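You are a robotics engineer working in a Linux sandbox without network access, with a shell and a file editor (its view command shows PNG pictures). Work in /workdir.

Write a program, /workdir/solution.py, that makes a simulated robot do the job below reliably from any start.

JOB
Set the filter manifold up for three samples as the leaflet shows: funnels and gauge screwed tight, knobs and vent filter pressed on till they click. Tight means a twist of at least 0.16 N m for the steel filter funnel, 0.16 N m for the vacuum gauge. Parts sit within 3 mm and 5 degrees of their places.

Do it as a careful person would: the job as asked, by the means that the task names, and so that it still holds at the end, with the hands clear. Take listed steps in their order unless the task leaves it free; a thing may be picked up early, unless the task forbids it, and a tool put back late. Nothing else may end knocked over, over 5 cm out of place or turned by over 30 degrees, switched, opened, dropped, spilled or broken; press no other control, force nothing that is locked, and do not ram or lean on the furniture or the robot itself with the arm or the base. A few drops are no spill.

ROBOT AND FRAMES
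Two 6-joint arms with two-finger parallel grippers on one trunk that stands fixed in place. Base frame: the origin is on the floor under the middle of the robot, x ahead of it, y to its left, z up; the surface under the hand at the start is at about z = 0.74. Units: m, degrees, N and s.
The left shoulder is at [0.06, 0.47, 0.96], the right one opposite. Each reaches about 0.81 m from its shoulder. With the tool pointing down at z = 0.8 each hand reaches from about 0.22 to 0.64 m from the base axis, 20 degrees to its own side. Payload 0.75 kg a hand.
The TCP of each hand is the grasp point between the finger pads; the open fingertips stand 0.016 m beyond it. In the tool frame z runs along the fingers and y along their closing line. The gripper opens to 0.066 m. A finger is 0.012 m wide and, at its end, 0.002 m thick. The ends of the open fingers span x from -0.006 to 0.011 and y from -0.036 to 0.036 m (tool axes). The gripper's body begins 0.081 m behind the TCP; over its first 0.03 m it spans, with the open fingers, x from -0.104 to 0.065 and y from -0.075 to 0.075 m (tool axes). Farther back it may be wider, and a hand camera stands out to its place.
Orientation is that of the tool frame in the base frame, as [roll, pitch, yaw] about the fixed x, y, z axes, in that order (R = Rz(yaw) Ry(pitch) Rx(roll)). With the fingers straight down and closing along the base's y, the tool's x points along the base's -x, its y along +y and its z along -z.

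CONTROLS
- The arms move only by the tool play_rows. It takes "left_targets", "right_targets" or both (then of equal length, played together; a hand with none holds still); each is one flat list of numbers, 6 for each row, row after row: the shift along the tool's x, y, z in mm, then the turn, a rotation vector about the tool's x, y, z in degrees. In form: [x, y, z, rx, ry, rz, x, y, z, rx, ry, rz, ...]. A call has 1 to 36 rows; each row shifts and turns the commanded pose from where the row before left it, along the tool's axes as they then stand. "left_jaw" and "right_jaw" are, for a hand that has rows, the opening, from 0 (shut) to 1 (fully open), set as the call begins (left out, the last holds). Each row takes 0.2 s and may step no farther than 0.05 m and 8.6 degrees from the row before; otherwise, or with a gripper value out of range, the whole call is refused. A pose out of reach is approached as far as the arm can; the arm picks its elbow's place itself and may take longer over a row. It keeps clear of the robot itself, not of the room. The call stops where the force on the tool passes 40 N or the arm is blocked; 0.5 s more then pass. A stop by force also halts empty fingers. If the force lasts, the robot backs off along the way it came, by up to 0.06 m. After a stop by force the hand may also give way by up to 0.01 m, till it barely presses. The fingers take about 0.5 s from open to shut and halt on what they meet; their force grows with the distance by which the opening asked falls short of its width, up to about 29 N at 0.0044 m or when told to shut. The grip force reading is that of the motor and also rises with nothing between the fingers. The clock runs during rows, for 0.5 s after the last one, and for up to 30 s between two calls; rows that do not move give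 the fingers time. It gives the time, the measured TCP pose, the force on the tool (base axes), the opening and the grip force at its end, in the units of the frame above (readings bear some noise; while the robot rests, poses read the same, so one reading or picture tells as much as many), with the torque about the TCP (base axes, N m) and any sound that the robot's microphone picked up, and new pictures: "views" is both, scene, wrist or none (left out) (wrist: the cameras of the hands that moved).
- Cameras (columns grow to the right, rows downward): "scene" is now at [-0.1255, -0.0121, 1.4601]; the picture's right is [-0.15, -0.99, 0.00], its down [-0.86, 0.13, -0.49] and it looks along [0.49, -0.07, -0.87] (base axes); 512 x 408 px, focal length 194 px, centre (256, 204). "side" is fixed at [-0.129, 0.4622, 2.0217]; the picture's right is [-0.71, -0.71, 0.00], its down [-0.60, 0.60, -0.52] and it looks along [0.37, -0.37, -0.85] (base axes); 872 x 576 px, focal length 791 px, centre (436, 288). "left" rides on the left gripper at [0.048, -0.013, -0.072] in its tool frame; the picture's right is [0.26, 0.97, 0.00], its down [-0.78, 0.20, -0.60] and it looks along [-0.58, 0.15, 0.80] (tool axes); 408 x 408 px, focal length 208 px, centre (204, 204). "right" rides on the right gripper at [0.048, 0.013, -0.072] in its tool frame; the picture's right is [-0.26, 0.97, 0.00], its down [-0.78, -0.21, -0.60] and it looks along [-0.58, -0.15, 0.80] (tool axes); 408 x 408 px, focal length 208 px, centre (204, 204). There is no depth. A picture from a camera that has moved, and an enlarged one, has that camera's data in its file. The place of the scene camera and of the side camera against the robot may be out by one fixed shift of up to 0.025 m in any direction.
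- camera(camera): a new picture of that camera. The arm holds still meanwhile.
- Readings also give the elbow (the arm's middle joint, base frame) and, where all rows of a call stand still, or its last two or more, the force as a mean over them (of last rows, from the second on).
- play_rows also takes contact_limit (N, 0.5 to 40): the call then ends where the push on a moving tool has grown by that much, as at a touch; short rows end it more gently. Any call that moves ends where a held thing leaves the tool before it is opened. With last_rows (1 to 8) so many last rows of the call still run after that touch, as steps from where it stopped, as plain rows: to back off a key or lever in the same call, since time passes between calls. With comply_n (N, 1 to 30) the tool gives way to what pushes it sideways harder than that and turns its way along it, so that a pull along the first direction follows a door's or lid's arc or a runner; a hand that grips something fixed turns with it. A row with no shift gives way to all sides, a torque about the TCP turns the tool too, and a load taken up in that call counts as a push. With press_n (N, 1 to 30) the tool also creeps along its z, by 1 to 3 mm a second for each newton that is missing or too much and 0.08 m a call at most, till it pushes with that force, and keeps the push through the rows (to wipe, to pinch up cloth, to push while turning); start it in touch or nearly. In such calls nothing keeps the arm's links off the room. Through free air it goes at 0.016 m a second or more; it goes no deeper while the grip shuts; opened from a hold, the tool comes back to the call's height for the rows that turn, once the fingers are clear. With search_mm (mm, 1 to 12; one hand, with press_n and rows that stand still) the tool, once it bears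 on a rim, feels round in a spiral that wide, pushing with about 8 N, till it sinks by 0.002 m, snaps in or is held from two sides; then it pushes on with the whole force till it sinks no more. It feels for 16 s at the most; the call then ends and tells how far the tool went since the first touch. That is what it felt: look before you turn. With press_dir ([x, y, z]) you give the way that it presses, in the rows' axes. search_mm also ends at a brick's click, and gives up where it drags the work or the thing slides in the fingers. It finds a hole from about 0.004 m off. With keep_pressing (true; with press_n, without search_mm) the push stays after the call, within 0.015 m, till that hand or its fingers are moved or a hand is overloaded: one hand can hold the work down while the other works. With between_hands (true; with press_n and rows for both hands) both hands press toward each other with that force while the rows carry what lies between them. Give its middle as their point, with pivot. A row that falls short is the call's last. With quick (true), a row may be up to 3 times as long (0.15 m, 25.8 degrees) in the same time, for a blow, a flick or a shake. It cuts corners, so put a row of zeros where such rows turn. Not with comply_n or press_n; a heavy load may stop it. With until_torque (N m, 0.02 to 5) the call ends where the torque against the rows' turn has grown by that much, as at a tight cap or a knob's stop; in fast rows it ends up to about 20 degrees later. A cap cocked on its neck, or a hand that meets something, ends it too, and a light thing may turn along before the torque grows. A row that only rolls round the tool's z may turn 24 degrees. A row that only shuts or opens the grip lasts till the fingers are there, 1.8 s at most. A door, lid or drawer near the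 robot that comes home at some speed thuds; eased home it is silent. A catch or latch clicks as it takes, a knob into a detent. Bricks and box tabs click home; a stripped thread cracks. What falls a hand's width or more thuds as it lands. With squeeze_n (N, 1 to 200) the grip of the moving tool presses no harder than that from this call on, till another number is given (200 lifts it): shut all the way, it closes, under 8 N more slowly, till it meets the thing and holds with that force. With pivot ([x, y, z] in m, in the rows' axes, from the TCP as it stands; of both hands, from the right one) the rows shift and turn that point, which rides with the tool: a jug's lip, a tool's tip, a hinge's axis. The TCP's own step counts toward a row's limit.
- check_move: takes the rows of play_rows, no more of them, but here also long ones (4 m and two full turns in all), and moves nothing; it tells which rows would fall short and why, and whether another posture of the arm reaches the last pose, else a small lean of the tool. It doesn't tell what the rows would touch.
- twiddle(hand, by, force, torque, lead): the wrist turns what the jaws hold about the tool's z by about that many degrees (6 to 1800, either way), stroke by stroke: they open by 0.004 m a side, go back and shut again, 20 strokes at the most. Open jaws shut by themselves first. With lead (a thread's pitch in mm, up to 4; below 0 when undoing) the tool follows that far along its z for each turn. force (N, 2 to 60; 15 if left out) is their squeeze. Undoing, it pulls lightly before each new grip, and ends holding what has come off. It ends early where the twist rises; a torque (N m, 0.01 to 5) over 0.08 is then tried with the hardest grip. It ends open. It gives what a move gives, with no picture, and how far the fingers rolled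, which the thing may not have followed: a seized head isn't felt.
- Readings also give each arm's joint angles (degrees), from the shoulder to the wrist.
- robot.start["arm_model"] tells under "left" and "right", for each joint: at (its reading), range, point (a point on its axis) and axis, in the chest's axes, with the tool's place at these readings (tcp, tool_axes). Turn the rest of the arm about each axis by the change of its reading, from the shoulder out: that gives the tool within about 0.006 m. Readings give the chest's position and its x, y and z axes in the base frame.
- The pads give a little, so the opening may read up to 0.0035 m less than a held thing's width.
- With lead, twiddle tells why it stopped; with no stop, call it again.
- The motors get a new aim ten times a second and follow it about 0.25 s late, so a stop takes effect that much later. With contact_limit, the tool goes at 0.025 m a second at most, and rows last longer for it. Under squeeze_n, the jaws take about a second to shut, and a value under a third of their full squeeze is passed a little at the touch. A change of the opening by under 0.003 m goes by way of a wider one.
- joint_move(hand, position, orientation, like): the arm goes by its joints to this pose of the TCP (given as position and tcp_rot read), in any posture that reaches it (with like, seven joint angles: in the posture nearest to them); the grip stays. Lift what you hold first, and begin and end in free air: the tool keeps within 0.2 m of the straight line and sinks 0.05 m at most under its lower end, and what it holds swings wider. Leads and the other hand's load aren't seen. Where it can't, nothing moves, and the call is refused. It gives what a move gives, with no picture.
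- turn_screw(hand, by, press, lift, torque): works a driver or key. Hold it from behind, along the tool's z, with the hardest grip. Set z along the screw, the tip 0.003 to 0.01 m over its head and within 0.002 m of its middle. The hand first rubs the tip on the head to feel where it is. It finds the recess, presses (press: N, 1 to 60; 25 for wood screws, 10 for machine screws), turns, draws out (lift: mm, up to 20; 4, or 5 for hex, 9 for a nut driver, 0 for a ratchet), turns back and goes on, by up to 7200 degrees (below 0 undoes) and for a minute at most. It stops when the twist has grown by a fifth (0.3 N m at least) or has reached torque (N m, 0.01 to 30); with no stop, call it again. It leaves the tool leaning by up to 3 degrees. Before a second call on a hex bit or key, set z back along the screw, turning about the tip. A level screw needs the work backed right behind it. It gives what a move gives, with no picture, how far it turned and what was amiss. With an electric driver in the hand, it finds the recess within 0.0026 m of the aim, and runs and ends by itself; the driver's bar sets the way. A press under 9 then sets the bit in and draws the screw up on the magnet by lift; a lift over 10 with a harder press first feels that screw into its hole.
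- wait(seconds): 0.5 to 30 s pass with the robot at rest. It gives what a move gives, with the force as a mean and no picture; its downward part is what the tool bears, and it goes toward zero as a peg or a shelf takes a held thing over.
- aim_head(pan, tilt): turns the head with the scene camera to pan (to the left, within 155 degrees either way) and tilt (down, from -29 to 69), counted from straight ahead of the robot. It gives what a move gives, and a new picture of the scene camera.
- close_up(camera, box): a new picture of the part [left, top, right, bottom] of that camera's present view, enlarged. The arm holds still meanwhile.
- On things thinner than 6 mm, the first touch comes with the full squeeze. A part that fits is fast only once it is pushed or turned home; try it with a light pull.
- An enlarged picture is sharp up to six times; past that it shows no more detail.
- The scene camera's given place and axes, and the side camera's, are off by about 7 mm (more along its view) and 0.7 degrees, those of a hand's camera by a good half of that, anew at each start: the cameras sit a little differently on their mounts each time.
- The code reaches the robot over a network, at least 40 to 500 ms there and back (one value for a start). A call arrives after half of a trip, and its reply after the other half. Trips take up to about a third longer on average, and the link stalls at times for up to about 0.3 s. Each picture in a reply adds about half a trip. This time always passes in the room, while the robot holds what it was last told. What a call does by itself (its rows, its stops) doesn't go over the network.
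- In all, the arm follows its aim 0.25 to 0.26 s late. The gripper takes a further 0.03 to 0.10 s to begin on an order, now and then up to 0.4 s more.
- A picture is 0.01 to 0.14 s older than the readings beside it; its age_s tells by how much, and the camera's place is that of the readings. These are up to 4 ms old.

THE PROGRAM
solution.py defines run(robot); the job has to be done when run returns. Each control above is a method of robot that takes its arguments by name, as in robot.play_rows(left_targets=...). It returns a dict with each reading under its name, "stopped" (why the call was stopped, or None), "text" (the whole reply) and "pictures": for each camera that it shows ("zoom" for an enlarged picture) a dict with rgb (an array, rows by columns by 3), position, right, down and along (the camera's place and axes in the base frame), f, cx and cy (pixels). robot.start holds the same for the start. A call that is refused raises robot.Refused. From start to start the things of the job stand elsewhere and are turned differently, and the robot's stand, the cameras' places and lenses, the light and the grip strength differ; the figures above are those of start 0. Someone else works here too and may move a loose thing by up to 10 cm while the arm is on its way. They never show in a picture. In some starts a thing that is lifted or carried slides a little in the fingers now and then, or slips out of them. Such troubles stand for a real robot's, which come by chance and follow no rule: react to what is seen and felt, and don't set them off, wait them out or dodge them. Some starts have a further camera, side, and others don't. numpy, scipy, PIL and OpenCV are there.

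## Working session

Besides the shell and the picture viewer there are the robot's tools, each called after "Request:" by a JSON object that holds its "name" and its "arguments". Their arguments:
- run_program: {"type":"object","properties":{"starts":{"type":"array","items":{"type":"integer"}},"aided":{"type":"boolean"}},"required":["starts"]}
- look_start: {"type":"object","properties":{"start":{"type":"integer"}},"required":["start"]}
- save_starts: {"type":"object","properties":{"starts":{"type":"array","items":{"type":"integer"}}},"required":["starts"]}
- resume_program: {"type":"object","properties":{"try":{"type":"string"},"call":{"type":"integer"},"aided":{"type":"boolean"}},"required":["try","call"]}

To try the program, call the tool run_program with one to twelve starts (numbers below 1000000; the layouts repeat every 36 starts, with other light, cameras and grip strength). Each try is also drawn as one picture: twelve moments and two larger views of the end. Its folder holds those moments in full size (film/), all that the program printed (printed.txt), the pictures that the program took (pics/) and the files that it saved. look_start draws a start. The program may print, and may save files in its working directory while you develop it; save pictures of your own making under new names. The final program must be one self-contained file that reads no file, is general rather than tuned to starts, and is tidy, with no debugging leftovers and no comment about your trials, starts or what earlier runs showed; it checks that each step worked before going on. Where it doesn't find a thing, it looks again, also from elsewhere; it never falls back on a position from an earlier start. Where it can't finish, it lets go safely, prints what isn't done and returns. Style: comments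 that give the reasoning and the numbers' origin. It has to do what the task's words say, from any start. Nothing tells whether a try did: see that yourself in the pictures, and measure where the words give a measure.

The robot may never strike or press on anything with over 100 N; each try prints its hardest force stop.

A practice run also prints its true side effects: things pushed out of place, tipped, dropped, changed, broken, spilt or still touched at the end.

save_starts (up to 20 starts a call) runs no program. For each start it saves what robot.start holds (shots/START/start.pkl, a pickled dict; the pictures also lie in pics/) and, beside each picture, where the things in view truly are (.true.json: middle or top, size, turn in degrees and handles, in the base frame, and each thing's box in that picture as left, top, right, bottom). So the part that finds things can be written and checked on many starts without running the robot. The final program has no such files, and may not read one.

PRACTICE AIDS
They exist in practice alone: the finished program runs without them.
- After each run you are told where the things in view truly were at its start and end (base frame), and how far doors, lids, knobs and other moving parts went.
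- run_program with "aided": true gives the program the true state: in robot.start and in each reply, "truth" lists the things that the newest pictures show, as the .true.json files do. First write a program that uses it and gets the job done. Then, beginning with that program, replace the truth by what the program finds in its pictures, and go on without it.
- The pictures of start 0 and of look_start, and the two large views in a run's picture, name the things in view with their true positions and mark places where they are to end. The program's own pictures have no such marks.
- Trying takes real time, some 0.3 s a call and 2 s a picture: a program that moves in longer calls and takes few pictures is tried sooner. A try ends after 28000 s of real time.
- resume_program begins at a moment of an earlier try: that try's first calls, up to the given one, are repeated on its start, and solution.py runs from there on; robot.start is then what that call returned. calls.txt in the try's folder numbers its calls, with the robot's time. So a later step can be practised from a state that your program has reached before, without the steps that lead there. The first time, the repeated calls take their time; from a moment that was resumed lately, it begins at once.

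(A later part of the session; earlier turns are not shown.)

Request:
{"name": "run_program", "arguments": {"starts": [82,83,53,45,47,110,111,112,113,114,115,116], "aided": true}}

```text
start 82: the program ran to its end; ended at 1378 s after 563 calls; force stops 0; side effects: none; picture: runs/023_start82/film.png
truly, at the start (base frame, m): steel filter support middle [0.284, 0.002, 0.746], turned 26.0 degrees; green membrane holder middle [0.285, -0.076, 0.745], turned 174.0 degrees; red seal ring middle [0.567, -0.32, 0.745], turned 115.0 degrees; funnel lid middle [0.558, -0.431, 0.753], turned 147.0 degrees; steel filter support middle [0.35, 0.212, 0.746], turned -11.0 degrees; green membrane holder middle [0.465, 0.022, 0.745], turned 109.0 degrees; red seal ring middle [0.29, -0.467, 0.745], turned -17.0 degrees; funnel lid middle [0.327, -0.823, 0.753], turned 94.0 degrees; steel filter support middle [0.33, 0.328, 0.746], turned -62.0 degrees; green membrane holder middle [0.614, 0.009, 0.745], turned -80.0 degrees; red seal ring middle [0.599, -0.623, 0.745], turned 122.0 degrees; funnel lid middle [0.504, -0.693, 0.753], turned -133.0 degrees; steel filter funnel middle [0.465, 0.099, 0.786], turned -90.0 degrees; yellow valve knob middle [0.514, -0.516, 0.749], turned -97.0 degrees; steel filter funnel middle [0.595, -0.112, 0.786], turned 8.0 degrees; yellow valve knob middle [0.25, -0.678, 0.749], turned -133.0 degrees
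truly, at the end (base frame, m): steel filter support middle [0.435, -0.155, 0.813], turned -20.0 degrees; green membrane holder middle [0.435, -0.155, 0.821], turned 173.0 degrees; red seal ring middle [0.435, -0.345, 0.828], turned 114.0 degrees; funnel lid middle [0.435, -0.345, 0.897], turned 57.0 degrees; steel filter support middle [0.436, -0.345, 0.813], turned 85.0 degrees; green membrane holder middle [0.435, -0.25, 0.821], turned 64.0 degrees; red seal ring middle [0.435, -0.25, 0.828], turned -17.0 degrees; funnel lid middle [0.435, -0.25, 0.897], turned 138.0 degrees; steel filter support middle [0.435, -0.25, 0.813], turned -167.0 degrees; green membrane holder middle [0.436, -0.345, 0.821], turned -99.0 degrees; red seal ring middle [0.436, -0.155, 0.828], turned -164.0 degrees; funnel lid middle [0.435, -0.155, 0.897], turned -101.0 degrees; steel filter funnel middle [0.435, -0.155, 0.844], turned -165.0 degrees; yellow valve knob middle [0.379, -0.25, 0.789], turned -68.0 degrees; steel filter funnel middle [0.435, -0.345, 0.844], turned 113.0 degrees; yellow valve knob middle [0.379, -0.155, 0.789], turned 92.0 degrees

start 83: the program ran to its end; ended at 1392 s after 575 calls; force stops 0; side effects: none; picture: runs/023_start83/film.png
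truly, at the start (base frame, m): steel filter support middle [0.349, -0.074, 0.746], turned -22.0 degrees; green membrane holder middle [0.502, 0.129, 0.745], turned 17.0 degrees; red seal ring middle [0.544, -0.549, 0.745], turned -133.0 degrees; funnel lid middle [0.61, -0.378, 0.753], turned 117.0 degrees; steel filter support middle [0.362, 0.061, 0.746], turned -133.0 degrees; green membrane holder middle [0.661, 0.182, 0.745], turned -161.0 degrees; red seal ring middle [0.323, -0.451, 0.745], turned -52.0 degrees; funnel lid middle [0.402, -0.802, 0.753], turned -33.0 degrees; steel filter support middle [0.369, 0.181, 0.746], turned 30.0 degrees; green membrane holder middle [0.62, -0.06, 0.745], turned 118.0 degrees; red seal ring middle [0.337, -0.521, 0.745], turned -5.0 degrees; funnel lid middle [0.426, -0.609, 0.753], turned -113.0 degrees; steel filter funnel middle [0.458, 0.015, 0.786], turned -122.0 degrees; yellow valve knob middle [0.477, -0.758, 0.749], turned -38.0 degrees; steel filter funnel middle [0.588, 0.038, 0.786], turned -151.0 degrees; yellow valve knob middle [0.522, -0.683, 0.749], turned 176.0 degrees
truly, at the end (base frame, m): steel filter support middle [0.486, -0.155, 0.813], turned -112.0 degrees; red seal ring middle [0.486, -0.155, 0.828], turned -58.0 degrees; funnel lid middle [0.485, -0.345, 0.897], turned 177.0 degrees; steel filter support middle [0.486, -0.25, 0.813], turned -163.0 degrees; green membrane holder middle [0.486, -0.155, 0.821], turned 139.0 degrees; red seal ring middle [0.485, -0.345, 0.828], turned 37.0 degrees; funnel lid middle [0.486, -0.155, 0.897], turned 11.0 degrees; steel filter support middle [0.485, -0.345, 0.813], turned -60.0 degrees; green membrane holder middle [0.485, -0.345, 0.821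], turned 127.0 degrees; red seal ring middle [0.486, -0.25, 0.828], turned 55.0 degrees; funnel lid middle [0.486, -0.25, 0.897], turned -99.0 degrees; steel filter funnel middle [0.485, -0.155, 0.844], turned 178.0 degrees; yellow valve knob middle [0.429, -0.25, 0.789], turned 97.0 degrees; steel filter funnel middle [0.485, -0.345, 0.844], turned -137.0 degrees; yellow valve knob middle [0.429, -0.155, 0.789], turned 25.0 degrees; steel filter funnel middle [0.485, -0.25, 0.844], turned -28.0 degrees

start 53: the program ran to its end; ended at 1455 s after 598 calls; force stops 0; side effects: none; picture: runs/023_start53/film.png
truly, at the start (base frame, m): steel filter support middle [0.367, -0.166, 0.746], turned 44.0 degrees; green membrane holder middle [0.48, 0.012, 0.745], turned 179.0 degrees; red seal ring middle [0.496, -0.641, 0.745], turned -17.0 degrees; funnel lid middle [0.61, -0.596, 0.753], turned 77.0 degrees; steel filter support middle [0.439, 0.21, 0.746], turned 120.0 degrees; green membrane holder middle [0.577, 0.146, 0.745], turned -100.0 degrees; red seal ring middle [0.316, -0.725, 0.745], turned 58.0 degrees; funnel lid middle [0.317, -0.633, 0.753], turned 128.0 degrees; steel filter support middle [0.4, 0.067, 0.746], turned 89.0 degrees; green membrane holder middle [0.321, -0.006, 0.745], turned 116.0 degrees; red seal ring middle [0.465, -0.81, 0.745], turned -33.0 degrees; funnel lid middle [0.377, -0.54, 0.753], turned 154.0 degrees; steel filter funnel middle [0.484, 0.113, 0.786], turned -23.0 degrees; yellow valve knob middle [0.586, -0.524, 0.749], turned -8.0 degrees; steel filter funnel middle [0.613, -0.106, 0.786], turned 13.0 degrees; yellow valve knob middle [0.498, -0.555, 0.749], turned 111.0 degrees
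truly, at the end (base frame, m): steel filter support middle [0.485, -0.155, 0.813], turned -15.0 degrees; green membrane holder middle [0.486, -0.345, 0.821], turned 59.0 degrees; red seal ring middle [0.484, -0.25, 0.828], turned 15.0 degrees; funnel lid middle [0.485, -0.155, 0.897], turned 93.0 degrees; steel filter support middle [0.485, -0.345, 0.813], turned 16.0 degrees; green membrane holder middle [0.485, -0.249, 0.821], turned -114.0 degrees; red seal ring middle [0.485, -0.345, 0.828], turned -166.0 degrees; funnel lid middle [0.485, -0.345, 0.897], turned 158.0 degrees; steel filter support middle [0.485, -0.25, 0.813], turned 30.0 degrees; green membrane holder middle [0.485, -0.155, 0.821], turned 113.0 degrees; red seal ring middle [0.484, -0.155, 0.828], turned 73.0 degrees; funnel lid middle [0.486, -0.25, 0.897], turned 171.0 degrees; steel filter funnel middle [0.485, -0.25, 0.844], turned -69.0 degrees; yellow valve knob middle [0.429, -0.345, 0.789], turned 52.0 degrees; steel filter funnel middle [0.485, -0.345, 0.844], turned 51.0 degrees; yellow valve knob middle [0.429, -0.25, 0.789], turned 112.0 degrees

start 45: the program ran to its end; ended at 1418 s after 600 calls; force stops 0; side effects: none; picture: runs/023_start45/film.png
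truly, at the start (base frame, m): steel filter support middle [0.573, -0.047, 0.746], turned -5.0 degrees; green membrane holder middle [0.279, -0.257, 0.745], turned 146.0 degrees; red seal ring middle [0.423, -0.691, 0.745], turned -63.0 degrees; funnel lid middle [0.566, -0.298, 0.753], turned -34.0 degrees; steel filter support middle [0.336, 0.154, 0.746], turned 72.0 degrees; green membrane holder middle [0.603, 0.089, 0.745], turned 6.0 degrees; red seal ring middle [0.684, -0.637, 0.745], turned 6.0 degrees; funnel lid middle [0.514, -0.543, 0.753], turned 174.0 degrees; steel filter support middle [0.269, 0.133, 0.746], turned -84.0 degrees; green membrane holder middle [0.525, 0.231, 0.745], turned 11.0 degrees; red seal ring middle [0.38, -0.517, 0.745], turned 20.0 degrees; funnel lid middle [0.434, -0.786, 0.753], turned 20.0 degrees; steel filter funnel middle [0.352, 0.038, 0.786], turned -91.0 degrees; yellow valve knob middle [0.269, -0.578, 0.749], turned 27.0 degrees; steel filter funnel middle [0.477, 0.113, 0.786], turned -6.0 degrees; yellow valve knob middle [0.354, -0.705, 0.749], turned 88.0 degrees
truly, at the end (base frame, m): steel filter support middle [0.434, -0.25, 0.813], turned -64.0 degrees; green membrane holder middle [0.435, -0.155, 0.821], turned 177.0 degrees; red seal ring middle [0.435, -0.154, 0.828], turned 154.0 degrees; funnel lid middle [0.435, -0.345, 0.897], turned -109.0 degrees; steel filter support middle [0.435, -0.155, 0.813], turned 103.0 degrees; green membrane holder middle [0.436, -0.344, 0.821], turned -69.0 degrees; red seal ring middle [0.436, -0.345, 0.828], turned 96.0 degrees; funnel lid middle [0.435, -0.155, 0.897], turned 174.0 degrees; steel filter support middle [0.436, -0.345, 0.813], turned -29.0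 degrees; red seal ring middle [0.435, -0.25, 0.828], turned 126.0 degrees; funnel lid middle [0.435, -0.25, 0.897], turned 50.0 degrees; steel filter funnel middle [0.435, -0.155, 0.844], turned -90.0 degrees; yellow valve knob middle [0.379, -0.345, 0.789], turned 27.0 degrees; steel filter funnel middle [0.435, -0.345, 0.844], turned -4.0 degrees; yellow valve knob middle [0.379, -0.25, 0.789], turned 103.0 degrees; steel filter funnel middle [0.435, -0.25, 0.844], turned -1.0 degrees

start 47: the program ran to its end; ended at 1824 s after 643 calls; force stops 0; side effects: none; picture: runs/023_start47/film.png
truly, at the start (base frame, m): steel filter support middle [0.349, -0.074, 0.746], turned -22.0 degrees; green membrane holder middle [0.502, 0.129, 0.745], turned 17.0 degrees; red seal ring middle [0.544, -0.549, 0.745], turned -133.0 degrees; funnel lid middle [0.61, -0.378, 0.753], turned 117.0 degrees; steel filter support middle [0.362, 0.061, 0.746], turned -133.0 degrees; green membrane holder middle [0.661, 0.182, 0.745], turned -161.0 degrees; red seal ring middle [0.323, -0.451, 0.745], turned -52.0 degrees; funnel lid middle [0.402, -0.802, 0.753], turned -33.0 degrees; steel filter support middle [0.369, 0.181, 0.746], turned 30.0 degrees; green membrane holder middle [0.62, -0.06, 0.745], turned 118.0 degrees; red seal ring middle [0.337, -0.521, 0.745], turned -5.0 degrees; funnel lid middle [0.426, -0.609, 0.753], turned -113.0 degrees; steel filter funnel middle [0.458, 0.015, 0.786], turned -122.0 degrees; yellow valve knob middle [0.477, -0.758, 0.749], turned -38.0 degrees; steel filter funnel middle [0.588, 0.038, 0.786], turned -151.0 degrees; yellow valve knob middle [0.522, -0.683, 0.749], turned 176.0 degrees
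truly, at the end (base frame, m): steel filter support middle [0.485, -0.155, 0.813], turned -112.0 degrees; green membrane holder middle [0.485, -0.25, 0.821], turned -178.0 degrees; red seal ring middle [0.485, -0.154, 0.828], turned -58.0 degrees; funnel lid middle [0.61, -0.378, 0.753], turned 117.0 degrees; steel filter support middle [0.485, -0.25, 0.813], turned -148.0 degrees; green membrane holder middle [0.485, -0.155, 0.821], turned -176.0 degrees; red seal ring middle [0.485, -0.345, 0.828], turned 38.0 degrees; funnel lid middle [0.402, -0.802, 0.753], turned -33.0 degrees; steel filter support middle [0.485, -0.345, 0.813], turned -15.0 degrees; green membrane holder middle [0.485, -0.345, 0.821], turned 148.0 degrees; red seal ring middle [0.485, -0.25, 0.828], turned 56.0 degrees; funnel lid middle [0.426, -0.637, 0.753], turned 173.0 degrees; steel filter funnel middle [0.485, -0.155, 0.844], turned -167.0 degrees; yellow valve knob middle [0.429, -0.345, 0.789], turned -39.0 degrees; steel filter funnel middle [0.697, -0.475, 0.768], turned 10.0 degrees; yellow valve knob middle [0.429, -0.155, 0.789], turned -154.0 degrees

start 110: the program ran to its end; ended at 1412 s after 626 calls; force stops 0; side effects: none; picture: runs/023_start110/film.png
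truly, at the start (base frame, m): steel filter support middle [0.274, 0.002, 0.746], turned -164.0 degrees; green membrane holder middle [0.562, -0.186, 0.745], turned 83.0 degrees; red seal ring middle [0.32, -0.532, 0.745], turned -37.0 degrees; funnel lid middle [0.59, -0.581, 0.753], turned 10.0 degrees; steel filter support middle [0.325, -0.125, 0.746], turned 97.0 degrees; green membrane holder middle [0.599, 0.049, 0.745], turned -32.0 degrees; red seal ring middle [0.416, -0.543, 0.745], turned -146.0 degrees; funnel lid middle [0.564, -0.366, 0.753], turned 157.0 degrees; steel filter support middle [0.323, 0.105, 0.746], turned -59.0 degrees; green membrane holder middle [0.378, 0.233, 0.745], turned 52.0 degrees; red seal ring middle [0.338, -0.742, 0.745], turned -161.0 degrees; funnel lid middle [0.34, -0.628, 0.753], turned -164.0 degrees; steel filter funnel middle [0.447, 0.054, 0.786], turned 81.0 degrees; yellow valve knob middle [0.508, -0.779, 0.749], turned 85.0 degrees; steel filter funnel middle [0.593, -0.064, 0.786], turned 141.0 degrees; yellow valve knob middle [0.318, -0.309, 0.749], turned 132.0 degrees
truly, at the end (base frame, m): steel filter support middle [0.436, -0.155, 0.813], turned -149.0 degrees; green membrane holder middle [0.436, -0.155, 0.821], turned 23.0 degrees; red seal ring middle [0.435, -0.25, 0.828], turned 8.0 degrees; funnel lid middle [0.435, -0.25, 0.897], turned 25.0 degrees; steel filter support middle [0.435, -0.25, 0.813], turned -53.0 degrees; green membrane holder middle [0.434, -0.345, 0.821], turned -92.0 degrees; red seal ring middle [0.434, -0.345, 0.828], turned -118.0 degrees; funnel lid middle [0.435, -0.344, 0.897], turned -154.0 degrees; steel filter support middle [0.435, -0.345, 0.813], turned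 -59.0 degrees; green membrane holder middle [0.435, -0.25, 0.821], turned -78.0 degrees; red seal ring middle [0.436, -0.155, 0.828], turned -56.0 degrees; funnel lid middle [0.435, -0.155, 0.897], turned -157.0 degrees; steel filter funnel middle [0.435, -0.155, 0.844], turned 6.0 degrees; yellow valve knob middle [0.379, -0.155, 0.789], turned -26.0 degrees; steel filter funnel middle [0.435, -0.345, 0.844], turned -165.0 degrees; yellow valve knob middle [0.379, -0.25, 0.789], turned 27.0 degrees

start 111: the program ran to its end; ended at 1227 s after 548 calls; force stops 0; side effects: none; picture: runs/023_start111/film.png
truly, at the start (base frame, m): steel filter support middle [0.286, -0.119, 0.746], turned -68.0 degrees; green membrane holder middle [0.515, 0.178, 0.745], turned -1.0 degrees; red seal ring middle [0.291, -0.419, 0.745], turned 135.0 degrees; funnel lid middle [0.367, -0.594, 0.753], turned -17.0 degrees; steel filter support middle [0.35, 0.246, 0.746], turned 77.0 degrees; green membrane holder middle [0.312, 0.075, 0.745], turned -122.0 degrees; red seal ring middle [0.563, -0.593, 0.745], turned -139.0 degrees; funnel lid middle [0.562, -0.414, 0.753], turned 170.0 degrees; steel filter support middle [0.395, 0.056, 0.746], turned 20.0 degrees; green membrane holder middle [0.337, 0.333, 0.745], turned 71.0 degrees; red seal ring middle [0.281, -0.505, 0.745], turned 9.0 degrees; funnel lid middle [0.69, -0.496, 0.753], turned 65.0 degrees; steel filter funnel middle [0.567, -0.142, 0.786], turned -47.0 degrees; yellow valve knob middle [0.5, -0.499, 0.749], turned -128.0 degrees; steel filter funnel middle [0.567, 0.054, 0.786], turned -129.0 degrees; yellow valve knob middle [0.403, -0.758, 0.749], turned 103.0 degrees
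truly, at the end (base frame, m): steel filter support middle [0.435, -0.105, 0.813], turned -173.0 degrees; green membrane holder middle [0.435, -0.295, 0.821], turned -2.0 degrees; red seal ring middle [0.434, -0.199, 0.828], turned 90.0 degrees; funnel lid middle [0.436, -0.2, 0.897], turned 13.0 degrees; steel filter support middle [0.434, -0.2, 0.813], turned -58.0 degrees; green membrane holder middle [0.436, -0.104, 0.821], turned -122.0 degrees; red seal ring middle [0.435, -0.104, 0.828], turned -64.0 degrees; funnel lid middle [0.435, -0.104, 0.897], turned 170.0 degrees; steel filter support middle [0.435, -0.295, 0.813], turned 65.0 degrees; green membrane holder middle [0.435, -0.199, 0.821], turned 56.0 degrees; red seal ring middle [0.435, -0.295, 0.828], turned 99.0 degrees; funnel lid middle [0.435, -0.294, 0.897], turned 65.0 degrees; steel filter funnel middle [0.435, -0.105, 0.844], turned -137.0 degrees; yellow valve knob middle [0.379, -0.2, 0.789], turned -129.0 degrees; steel filter funnel middle [0.435, -0.295, 0.844], turned 51.0 degrees; yellow valve knob middle [0.379, -0.105, 0.789], turned -32.0 degrees

start 112: the program ran to its end; ended at 1657 s after 608 calls; force stops 0; side effects: none; picture: runs/023_start112/film.png
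truly, at the start (base frame, m): steel filter support middle [0.244, 0.321, 0.746], turned -65.0 degrees; green membrane holder middle [0.32, 0.279, 0.745], turned -94.0 degrees; red seal ring middle [0.24, -0.304, 0.745], turned -42.0 degrees; funnel lid middle [0.342, -0.57, 0.753], turned -114.0 degrees; steel filter support middle [0.328, 0.049, 0.746], turned -101.0 degrees; green membrane holder middle [0.265, -0.049, 0.745], turned 88.0 degrees; red seal ring middle [0.423, -0.586, 0.745], turned -98.0 degrees; funnel lid middle [0.356, -0.678, 0.753], turned -150.0 degrees; steel filter support middle [0.345, 0.197, 0.746], turned 149.0 degrees; green membrane holder middle [0.411, 0.127, 0.745], turned -173.0 degrees; red seal ring middle [0.511, -0.588, 0.745], turned 112.0 degrees; funnel lid middle [0.278, -0.772, 0.753], turned 150.0 degrees; steel filter funnel middle [0.437, 0.313, 0.786], turned -131.0 degrees; yellow valve knob middle [0.279, -0.188, 0.749], turned -143.0 degrees; steel filter funnel middle [0.506, 0.086, 0.786], turned 40.0 degrees; yellow valve knob middle [0.535, -0.499, 0.749], turned 7.0 degrees
truly, at the end (base frame, m): steel filter support middle [0.385, -0.345, 0.813], turned 11.0 degrees; green membrane holder middle [0.385, -0.25, 0.821], turned 129.0 degrees; red seal ring middle [0.385, -0.346, 0.828], turned -117.0 degrees; funnel lid middle [0.385, -0.155, 0.897], turned -99.0 degrees; steel filter support middle [0.385, -0.155, 0.813], turned -146.0 degrees; green membrane holder middle [0.385, -0.155, 0.821], turned 118.0 degrees; red seal ring middle [0.385, -0.155, 0.828], turned -22.0 degrees; funnel lid middle [0.385, -0.25, 0.897], turned -120.0 degrees; steel filter support middle [0.385, -0.25, 0.813],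 turned -175.0 degrees; green membrane holder middle [0.385, -0.345, 0.821], turned 81.0 degrees; red seal ring middle [0.385, -0.251, 0.828], turned -143.0 degrees; funnel lid middle [0.385, -0.346, 0.897], turned -153.0 degrees; steel filter funnel middle [0.385, -0.155, 0.844], turned 126.0 degrees; yellow valve knob middle [0.329, -0.155, 0.789], turned -8.0 degrees; steel filter funnel middle [0.385, -0.25, 0.844], turned 13.0 degrees; yellow valve knob middle [0.329, -0.25, 0.789], turned -54.0 degrees

start 113: the program ran to its end; ended at 1435 s after 584 calls; force stops 0; side effects: none; picture: runs/023_start113/film.png
truly, at the start (base frame, m): steel filter support middle [0.369, 0.294, 0.746], turned -14.0 degrees; green membrane holder middle [0.617, -0.062, 0.745], turned 108.0 degrees; red seal ring middle [0.606, -0.373, 0.745], turned 131.0 degrees; funnel lid middle [0.533, -0.747, 0.753], turned 97.0 degrees; steel filter support middle [0.391, 0.135, 0.746], turned 143.0 degrees; green membrane holder middle [0.34, -0.128, 0.745], turned -132.0 degrees; red seal ring middle [0.615, -0.581, 0.745], turned -164.0 degrees; funnel lid middle [0.694, -0.73, 0.753], turned 90.0 degrees; steel filter support middle [0.344, -0.034, 0.746], turned 101.0 degrees; green membrane holder middle [0.535, 0.241, 0.745], turned 52.0 degrees; red seal ring middle [0.437, -0.672, 0.745], turned 169.0 degrees; funnel lid middle [0.377, -0.536, 0.753], turned 166.0 degrees; steel filter funnel middle [0.485, 0.016, 0.786], turned 11.0 degrees; yellow valve knob middle [0.35, -0.465, 0.749], turned 164.0 degrees; steel filter funnel middle [0.693, 0.124, 0.786], turned 91.0 degrees; yellow valve knob middle [0.353, -0.662, 0.749], turned -48.0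 degrees
truly, at the end (base frame, m): steel filter support middle [0.485, -0.25, 0.813], turned -108.0 degrees; green membrane holder middle [0.485, -0.346, 0.821], turned 153.0 degrees; red seal ring middle [0.485, -0.345, 0.828], turned -31.0 degrees; funnel lid middle [0.485, -0.155, 0.897], turned 128.0 degrees; steel filter support middle [0.485, -0.346, 0.813], turned -142.0 degrees; green membrane holder middle [0.485, -0.155, 0.821], turned 168.0 degrees; red seal ring middle [0.485, -0.25, 0.828], turned -135.0 degrees; funnel lid middle [0.484, -0.345, 0.897], turned 135.0 degrees; steel filter support middle [0.485, -0.155, 0.813], turned -78.0 degrees; green membrane holder middle [0.485, -0.25, 0.821], turned -5.0 degrees; red seal ring middle [0.485, -0.155, 0.828], turned -101.0 degrees; funnel lid middle [0.485, -0.25, 0.897], turned -179.0 degrees; steel filter funnel middle [0.485, -0.25, 0.844], turned -19.0 degrees; yellow valve knob middle [0.429, -0.25, 0.789], turned -121.0 degrees; steel filter funnel middle [0.485, -0.345, 0.844], turned 107.0 degrees; yellow valve knob middle [0.429, -0.155, 0.789], turned 163.0 degrees

start 114: the program ran to its end; ended at 1286 s after 562 calls; force stops 0; side effects: none; picture: runs/023_start114/film.png
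truly, at the start (base frame, m): steel filter support middle [0.319, 0.126, 0.746], turned 180.0 degrees; green membrane holder middle [0.249, 0.234, 0.745], turned 124.0 degrees; red seal ring middle [0.293, -0.765, 0.745], turned -141.0 degrees; funnel lid middle [0.503, -0.414, 0.753], turned 106.0 degrees; steel filter support middle [0.326, 0.041, 0.746], turned -58.0 degrees; green membrane holder middle [0.518, 0.057, 0.745], turned -93.0 degrees; red seal ring middle [0.546, -0.541, 0.745], turned 175.0 degrees; funnel lid middle [0.348, -0.681, 0.753], turned 58.0 degrees; steel filter support middle [0.243, 0.126, 0.746], turned 108.0 degrees; green membrane holder middle [0.418, 0.1, 0.745], turned -118.0 degrees; red seal ring middle [0.596, -0.668, 0.745], turned -161.0 degrees; funnel lid middle [0.361, -0.546, 0.753], turned -118.0 degrees; steel filter funnel middle [0.554, -0.043, 0.786], turned -85.0 degrees; yellow valve knob middle [0.191, -0.743, 0.749], turned -70.0 degrees; steel filter funnel middle [0.254, -0.149, 0.786], turned -30.0 degrees; yellow valve knob middle [0.216, -0.569, 0.749], turned 59.0 degrees
truly, at the end (base frame, m): steel filter support middle [0.385, -0.251, 0.813], turned 29.0 degrees; green membrane holder middle [0.385, -0.344, 0.821], turned 169.0 degrees; red seal ring middle [0.386, -0.344, 0.828], turned -21.0 degrees; funnel lid middle [0.385, -0.345, 0.897], turned 48.0 degrees; steel filter support middle [0.385, -0.155, 0.813], turned -57.0 degrees; green membrane holder middle [0.384, -0.25, 0.821], turned 178.0 degrees; red seal ring middle [0.384, -0.25, 0.828], turned -170.0 degrees; funnel lid middle [0.385, -0.249, 0.897], turned 88.0 degrees; steel filter support middle [0.385, -0.344, 0.813],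 turned 168.0 degrees; green membrane holder middle [0.385, -0.154, 0.821], turned 167.0 degrees; red seal ring middle [0.385, -0.154, 0.828], turned -86.0 degrees; funnel lid middle [0.385, -0.155, 0.897], turned -103.0 degrees; steel filter funnel middle [0.385, -0.345, 0.844], turned -55.0 degrees; yellow valve knob middle [0.329, -0.155, 0.789], turned 170.0 degrees; steel filter funnel middle [0.385, -0.155, 0.844], turned -90.0 degrees; yellow valve knob middle [0.329, -0.345, 0.789], turned -121.0 degrees

start 115: the program ran to its end; ended at 1329 s after 597 calls; force stops 0; side effects: none; picture: runs/023_start115/film.png
truly, at the start (base frame, m): steel filter support middle [0.318, 0.193, 0.746], turned 14.0 degrees; green membrane holder middle [0.293, -0.156, 0.745], turned 105.0 degrees; red seal ring middle [0.319, -0.435, 0.745], turned -118.0 degrees; funnel lid middle [0.407, -0.623, 0.753], turned -112.0 degrees; steel filter support middle [0.469, 0.133, 0.746], turned 60.0 degrees; green membrane holder middle [0.565, -0.161, 0.745], turned 16.0 degrees; red seal ring middle [0.62, -0.47, 0.745], turned 114.0 degrees; funnel lid middle [0.595, -0.313, 0.753], turned -146.0 degrees; steel filter support middle [0.282, 0.061, 0.746], turned -92.0 degrees; green membrane holder middle [0.467, 0.219, 0.745], turned 38.0 degrees; red seal ring middle [0.516, -0.555, 0.745], turned 26.0 degrees; funnel lid middle [0.385, -0.723, 0.753], turned 53.0 degrees; steel filter funnel middle [0.564, 0.109, 0.786], turned 114.0 degrees; yellow valve knob middle [0.635, -0.64, 0.749], turned -48.0 degrees; steel filter funnel middle [0.556, 0.216, 0.786], turned -11.0 degrees; yellow valve knob middle [0.261, -0.553, 0.749], turned -166.0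 degrees
truly, at the end (base frame, m): steel filter support middle [0.435, -0.294, 0.813], turned -61.0 degrees; green membrane holder middle [0.435, -0.105, 0.821], turned 150.0 degrees; red seal ring middle [0.436, -0.294, 0.828], turned -29.0 degrees; funnel lid middle [0.436, -0.2, 0.897], turned -148.0 degrees; steel filter support middle [0.435, -0.2, 0.813], turned -30.0 degrees; green membrane holder middle [0.435, -0.2, 0.821], turned -103.0 degrees; red seal ring middle [0.435, -0.105, 0.828], turned 174.0 degrees; funnel lid middle [0.435, -0.296, 0.897], turned -12.0 degrees; steel filter support middle [0.435, -0.105, 0.813], turned -77.0 degrees; green membrane holder middle [0.436, -0.294, 0.821], turned 22.0 degrees; red seal ring middle [0.435, -0.2, 0.828], turned 42.0 degrees; funnel lid middle [0.435, -0.105, 0.897], turned 173.0 degrees; steel filter funnel middle [0.435, -0.295, 0.844], turned 129.0 degrees; yellow valve knob middle [0.379, -0.2, 0.789], turned -32.0 degrees; steel filter funnel middle [0.435, -0.105, 0.844], turned -101.0 degrees; yellow valve knob middle [0.379, -0.295, 0.789], turned -3.0 degrees

start 116: the program ran to its end; ended at 1379 s after 565 calls; force stops 0; side effects: none; picture: runs/023_start116/film.png
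truly, at the start (base frame, m): steel filter support middle [0.484, 0.137, 0.746], turned -145.0 degrees; green membrane holder middle [0.396, 0.272, 0.745], turned 102.0 degrees; red seal ring middle [0.294, -0.432, 0.745], turned -43.0 degrees; funnel lid middle [0.499, -0.808, 0.753], turned -32.0 degrees; steel filter support middle [0.288, -0.019, 0.746], turned 7.0 degrees; green membrane holder middle [0.558, 0.063, 0.745], turned 14.0 degrees; red seal ring middle [0.506, -0.58, 0.745], turned -66.0 degrees; funnel lid middle [0.359, -0.637, 0.753], turned -77.0 degrees; steel filter support middle [0.526, 0.219, 0.746], turned 52.0 degrees; green membrane holder middle [0.255, 0.095, 0.745], turned 113.0 degrees; red seal ring middle [0.299, -0.78, 0.745], turned 152.0 degrees; funnel lid middle [0.686, -0.609, 0.753], turned 130.0 degrees; steel filter funnel middle [0.345, 0.119, 0.786], turned 177.0 degrees; yellow valve knob middle [0.279, -0.535, 0.749], turned -40.0 degrees; steel filter funnel middle [0.615, -0.067, 0.786], turned 17.0 degrees; yellow valve knob middle [0.408, -0.744, 0.749], turned -121.0 degrees
truly, at the end (base frame, m): steel filter support middle [0.435, -0.25, 0.813], turned -130.0 degrees; red seal ring middle [0.435, -0.345, 0.828], turned 61.0 degrees; funnel lid middle [0.435, -0.249, 0.897], turned -2.0 degrees; steel filter support middle [0.435, -0.155, 0.813], turned 37.0 degrees; green membrane holder middle [0.435, -0.345, 0.821], turned -16.0 degrees; red seal ring middle [0.435, -0.155, 0.828], turned 9.0 degrees; funnel lid middle [0.435, -0.155, 0.897], turned -47.0 degrees; steel filter support middle [0.435, -0.345, 0.813], turned 67.0 degrees; green membrane holder middle [0.435, -0.25, 0.821], turned 97.0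 degrees; red seal ring middle [0.435, -0.25, 0.828], turned -164.0 degrees; funnel lid middle [0.434, -0.345, 0.897], turned -125.0 degrees; steel filter funnel middle [0.435, -0.155, 0.844], turned 102.0 degrees; yellow valve knob middle [0.379, -0.25, 0.789], turned -41.0 degrees; steel filter funnel middle [0.435, -0.345, 0.844], turned 76.0 degrees; yellow valve knob middle [0.379, -0.155, 0.789], turned 89.0 degrees; steel filter funnel middle [0.435, -0.25, 0.844], turned -104.0 degrees
```

```bash
cd /workdir; cat s.sh; ./s.sh 023 170 "STOP|^real|is set up" 40
```

```text
#!/bin/bash
# summary of a batch
for d in /workdir/runs/$1_*; do echo "=== $(basename $d)"; grep -v '^$' $d/printed.txt | tr -s ' ' | sed 's/\[ /[/g' | grep -Ev "fit |PLAN|LOWERED|PRESSED|SCREWED|TIGHT\? True|heard: snap$|${3:-zzzz}" | cut -c1-${2:-230} | head -${4:-25}; done
=== 023_start110
#9 missing ['knob']
#14 missing ['knob']
Setback: the valve knob is not where it was.
#18 t=78 CLEAR []
#26 missing ['knob', 'knob']
#29 missing ['knob', 'knob']
#32 missing ['knob', 'knob']
#34 missing ['knob', 'knob']
#36 missing ['knob', 'knob']
#39 missing ['knob', 'knob']
#41 missing ['knob', 'knob']
#44 missing ['knob', 'knob']
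#46 missing ['knob']
#46 missing ['knob']
Setback: no valve knob is in sight and in reach.
#94 t=250 CLEAR []
#102 missing ['knob']
#104 missing ['knob']
#106 missing ['knob']
#108 missing ['knob']
#110 missing ['knob']
#113 missing ['knob']
#115 missing ['knob']
#118 missing ['knob']
#120 missing ['knob']
#120 missing ['knob']
Setback: no valve knob is in sight and in reach.
#120 t=318 CLEAR []
#128 missing ['knob']
#130 missing ['knob']
Setback: the right hand was stopped: stopped in row 16 (right hand): the held thing left the tool; the commanded pose is now the measured one.
#564 t=1302 CLEAR [('r', [337.0, -407.0, 820.0], 0.0)]
=== 023_start111
=== 023_start112
#9 missing ['knob']
#14 missing ['knob']
#16 missing ['knob']
#18 missing ['knob']
#20 missing ['knob']
#23 missing ['knob']
#25 missing ['knob']
#28 missing ['knob']
#30 missing ['knob']
Setback: the filter support is not where it was.
#189 t=550 CLEAR []
=== 023_start113
=== 023_start114
#9 missing ['knob', 'knob']
#14 missing ['knob', 'knob']
=== 023_start115
Setback: the valve knob is not where it was.
#55 t=141 CLEAR []
Setback: the left hand was stopped: stopped in row 23 (left hand): the held thing left the tool; the commanded pose is now the measured one.
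#197 t=462 CLEAR [('l', [323.0, 39.0, 794.0], 0.0)]
Setback: the left hand was stopped: stopped in row 12 (left hand): the held thing left the tool; the commanded pose is now the measured one.
#410 t=922 CLEAR [('l', [343.0, 83.0, 853.0], 0.0)]
Setback: the right hand was stopped: stopped in row 16 (right hand): the held thing left the tool; the commanded pose is now the measured one.
#535 t=1218 CLEAR [('r', [355.0, -426.0, 837.0], 0.0)]
=== 023_start116
=== 023_start45
Setback: the left hand was stopped: stopped in row 11 (left hand): the held thing left the tool; the commanded pose is now the measured one.
#168 t=424 CLEAR [('l', [276.0, 59.0, 874.0], 0.0)]
Setback: the right hand was stopped: stopped in row 25 (right hand): the held thing left the tool; the commanded pose is now the measured one.
#272 t=667 CLEAR [('r', [406.0, -255.0, 857.0], 0.0)]
Setback: the right hand was stopped: stopped in row 11 (right hand): the held thing left the tool; the commanded pose is now the measured one.
#338 t=808 CLEAR [('r', [315.0, -571.0, 796.0], 0.0)]
=== 023_start47
Setback: the right hand was stopped: stopped in row 20 (right hand): the held thing left the tool; the commanded pose is now the measured one.
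#472 t=1178 CLEAR [('r', [455.0, -327.0, 941.0], 0.0)]
 TILTED steel filter funnel [0.328, -0.397, 0.769] 91
#483 missing ['funnel']
#485 missing ['funnel']
#487 missing ['funnel']
#489 missing ['funnel']
#491 missing ['funnel']
#494 missing ['funnel']
#496 missing ['funnel']
#499 missing ['funnel']
#501 missing ['funnel']
#501 missing ['funnel']
 FALLEN 91 -> 0
Setback: the right hand was stopped: stopped in row 20 (right hand): the held thing left the tool; the commanded pose is now the measured one.
#508 t=1307 CLEAR [('r', [376.0, -514.0, 856.0], 0.0)]
 TILTED steel filter funnel [0.697, -0.475, 0.768] 91
#519 missing ['funnel']
#521 missing ['funnel']
#523 missing ['funnel']
#525 missing ['funnel']
#527 missing ['funnel']
#530 missing ['funnel']
#532 missing ['funnel']
#535 missing ['funnel']
#537 missing ['funnel']
#537 missing ['funnel']
Setback: no funnel is in sight and in reach.
#537 t=1382 CLEAR []
 TILTED steel filter funnel [0.697, -0.475, 0.768] 91
#545 missing ['funnel']
#547 missing ['funnel']
#549 missing ['funnel']
#551 missing ['funnel']
#553 missing ['funnel']
#556 missing ['funnel']
#558 missing ['funnel']
#561 missing ['funnel']
#563 missing ['funnel']
#563 missing ['funnel']
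=== 023_start53
#9 missing ['holder']
#14 missing ['holder']
#16 missing ['holder']
#18 missing ['holder']
#20 missing ['holder']
#23 missing ['holder']
Setback: the vent filter is not where it was.
#134 t=363 CLEAR []
#142 missing ['holder']
#142 missing ['holder']
#144 missing ['holder']
#146 missing ['holder']
#148 missing ['holder']
#151 missing ['holder']
=== 023_start82
Setback: the right hand was stopped: stopped in row 11 (right hand): the held thing left the tool; the commanded pose is now the measured one.
#201 t=523 CLEAR [('r', [288.0, -154.0, 797.0], 0.0)]
Setback: the right hand was stopped: stopped in row 11 (right hand): the held thing left the tool; the commanded pose is now the measured one.
#463 t=1149 CLEAR [('r', [440.0, -511.0, 899.0], 0.0)]
=== 023_start83
Setback: the right hand was stopped: stopped in row 18 (right hand): the held thing left the tool; the commanded pose is now the measured one.
#42 t=129 CLEAR [('r', [360.0, -378.0, 796.0], 0.0)]
Setback: the fingers missed the membrane holder.
#256 t=629 CLEAR []
```

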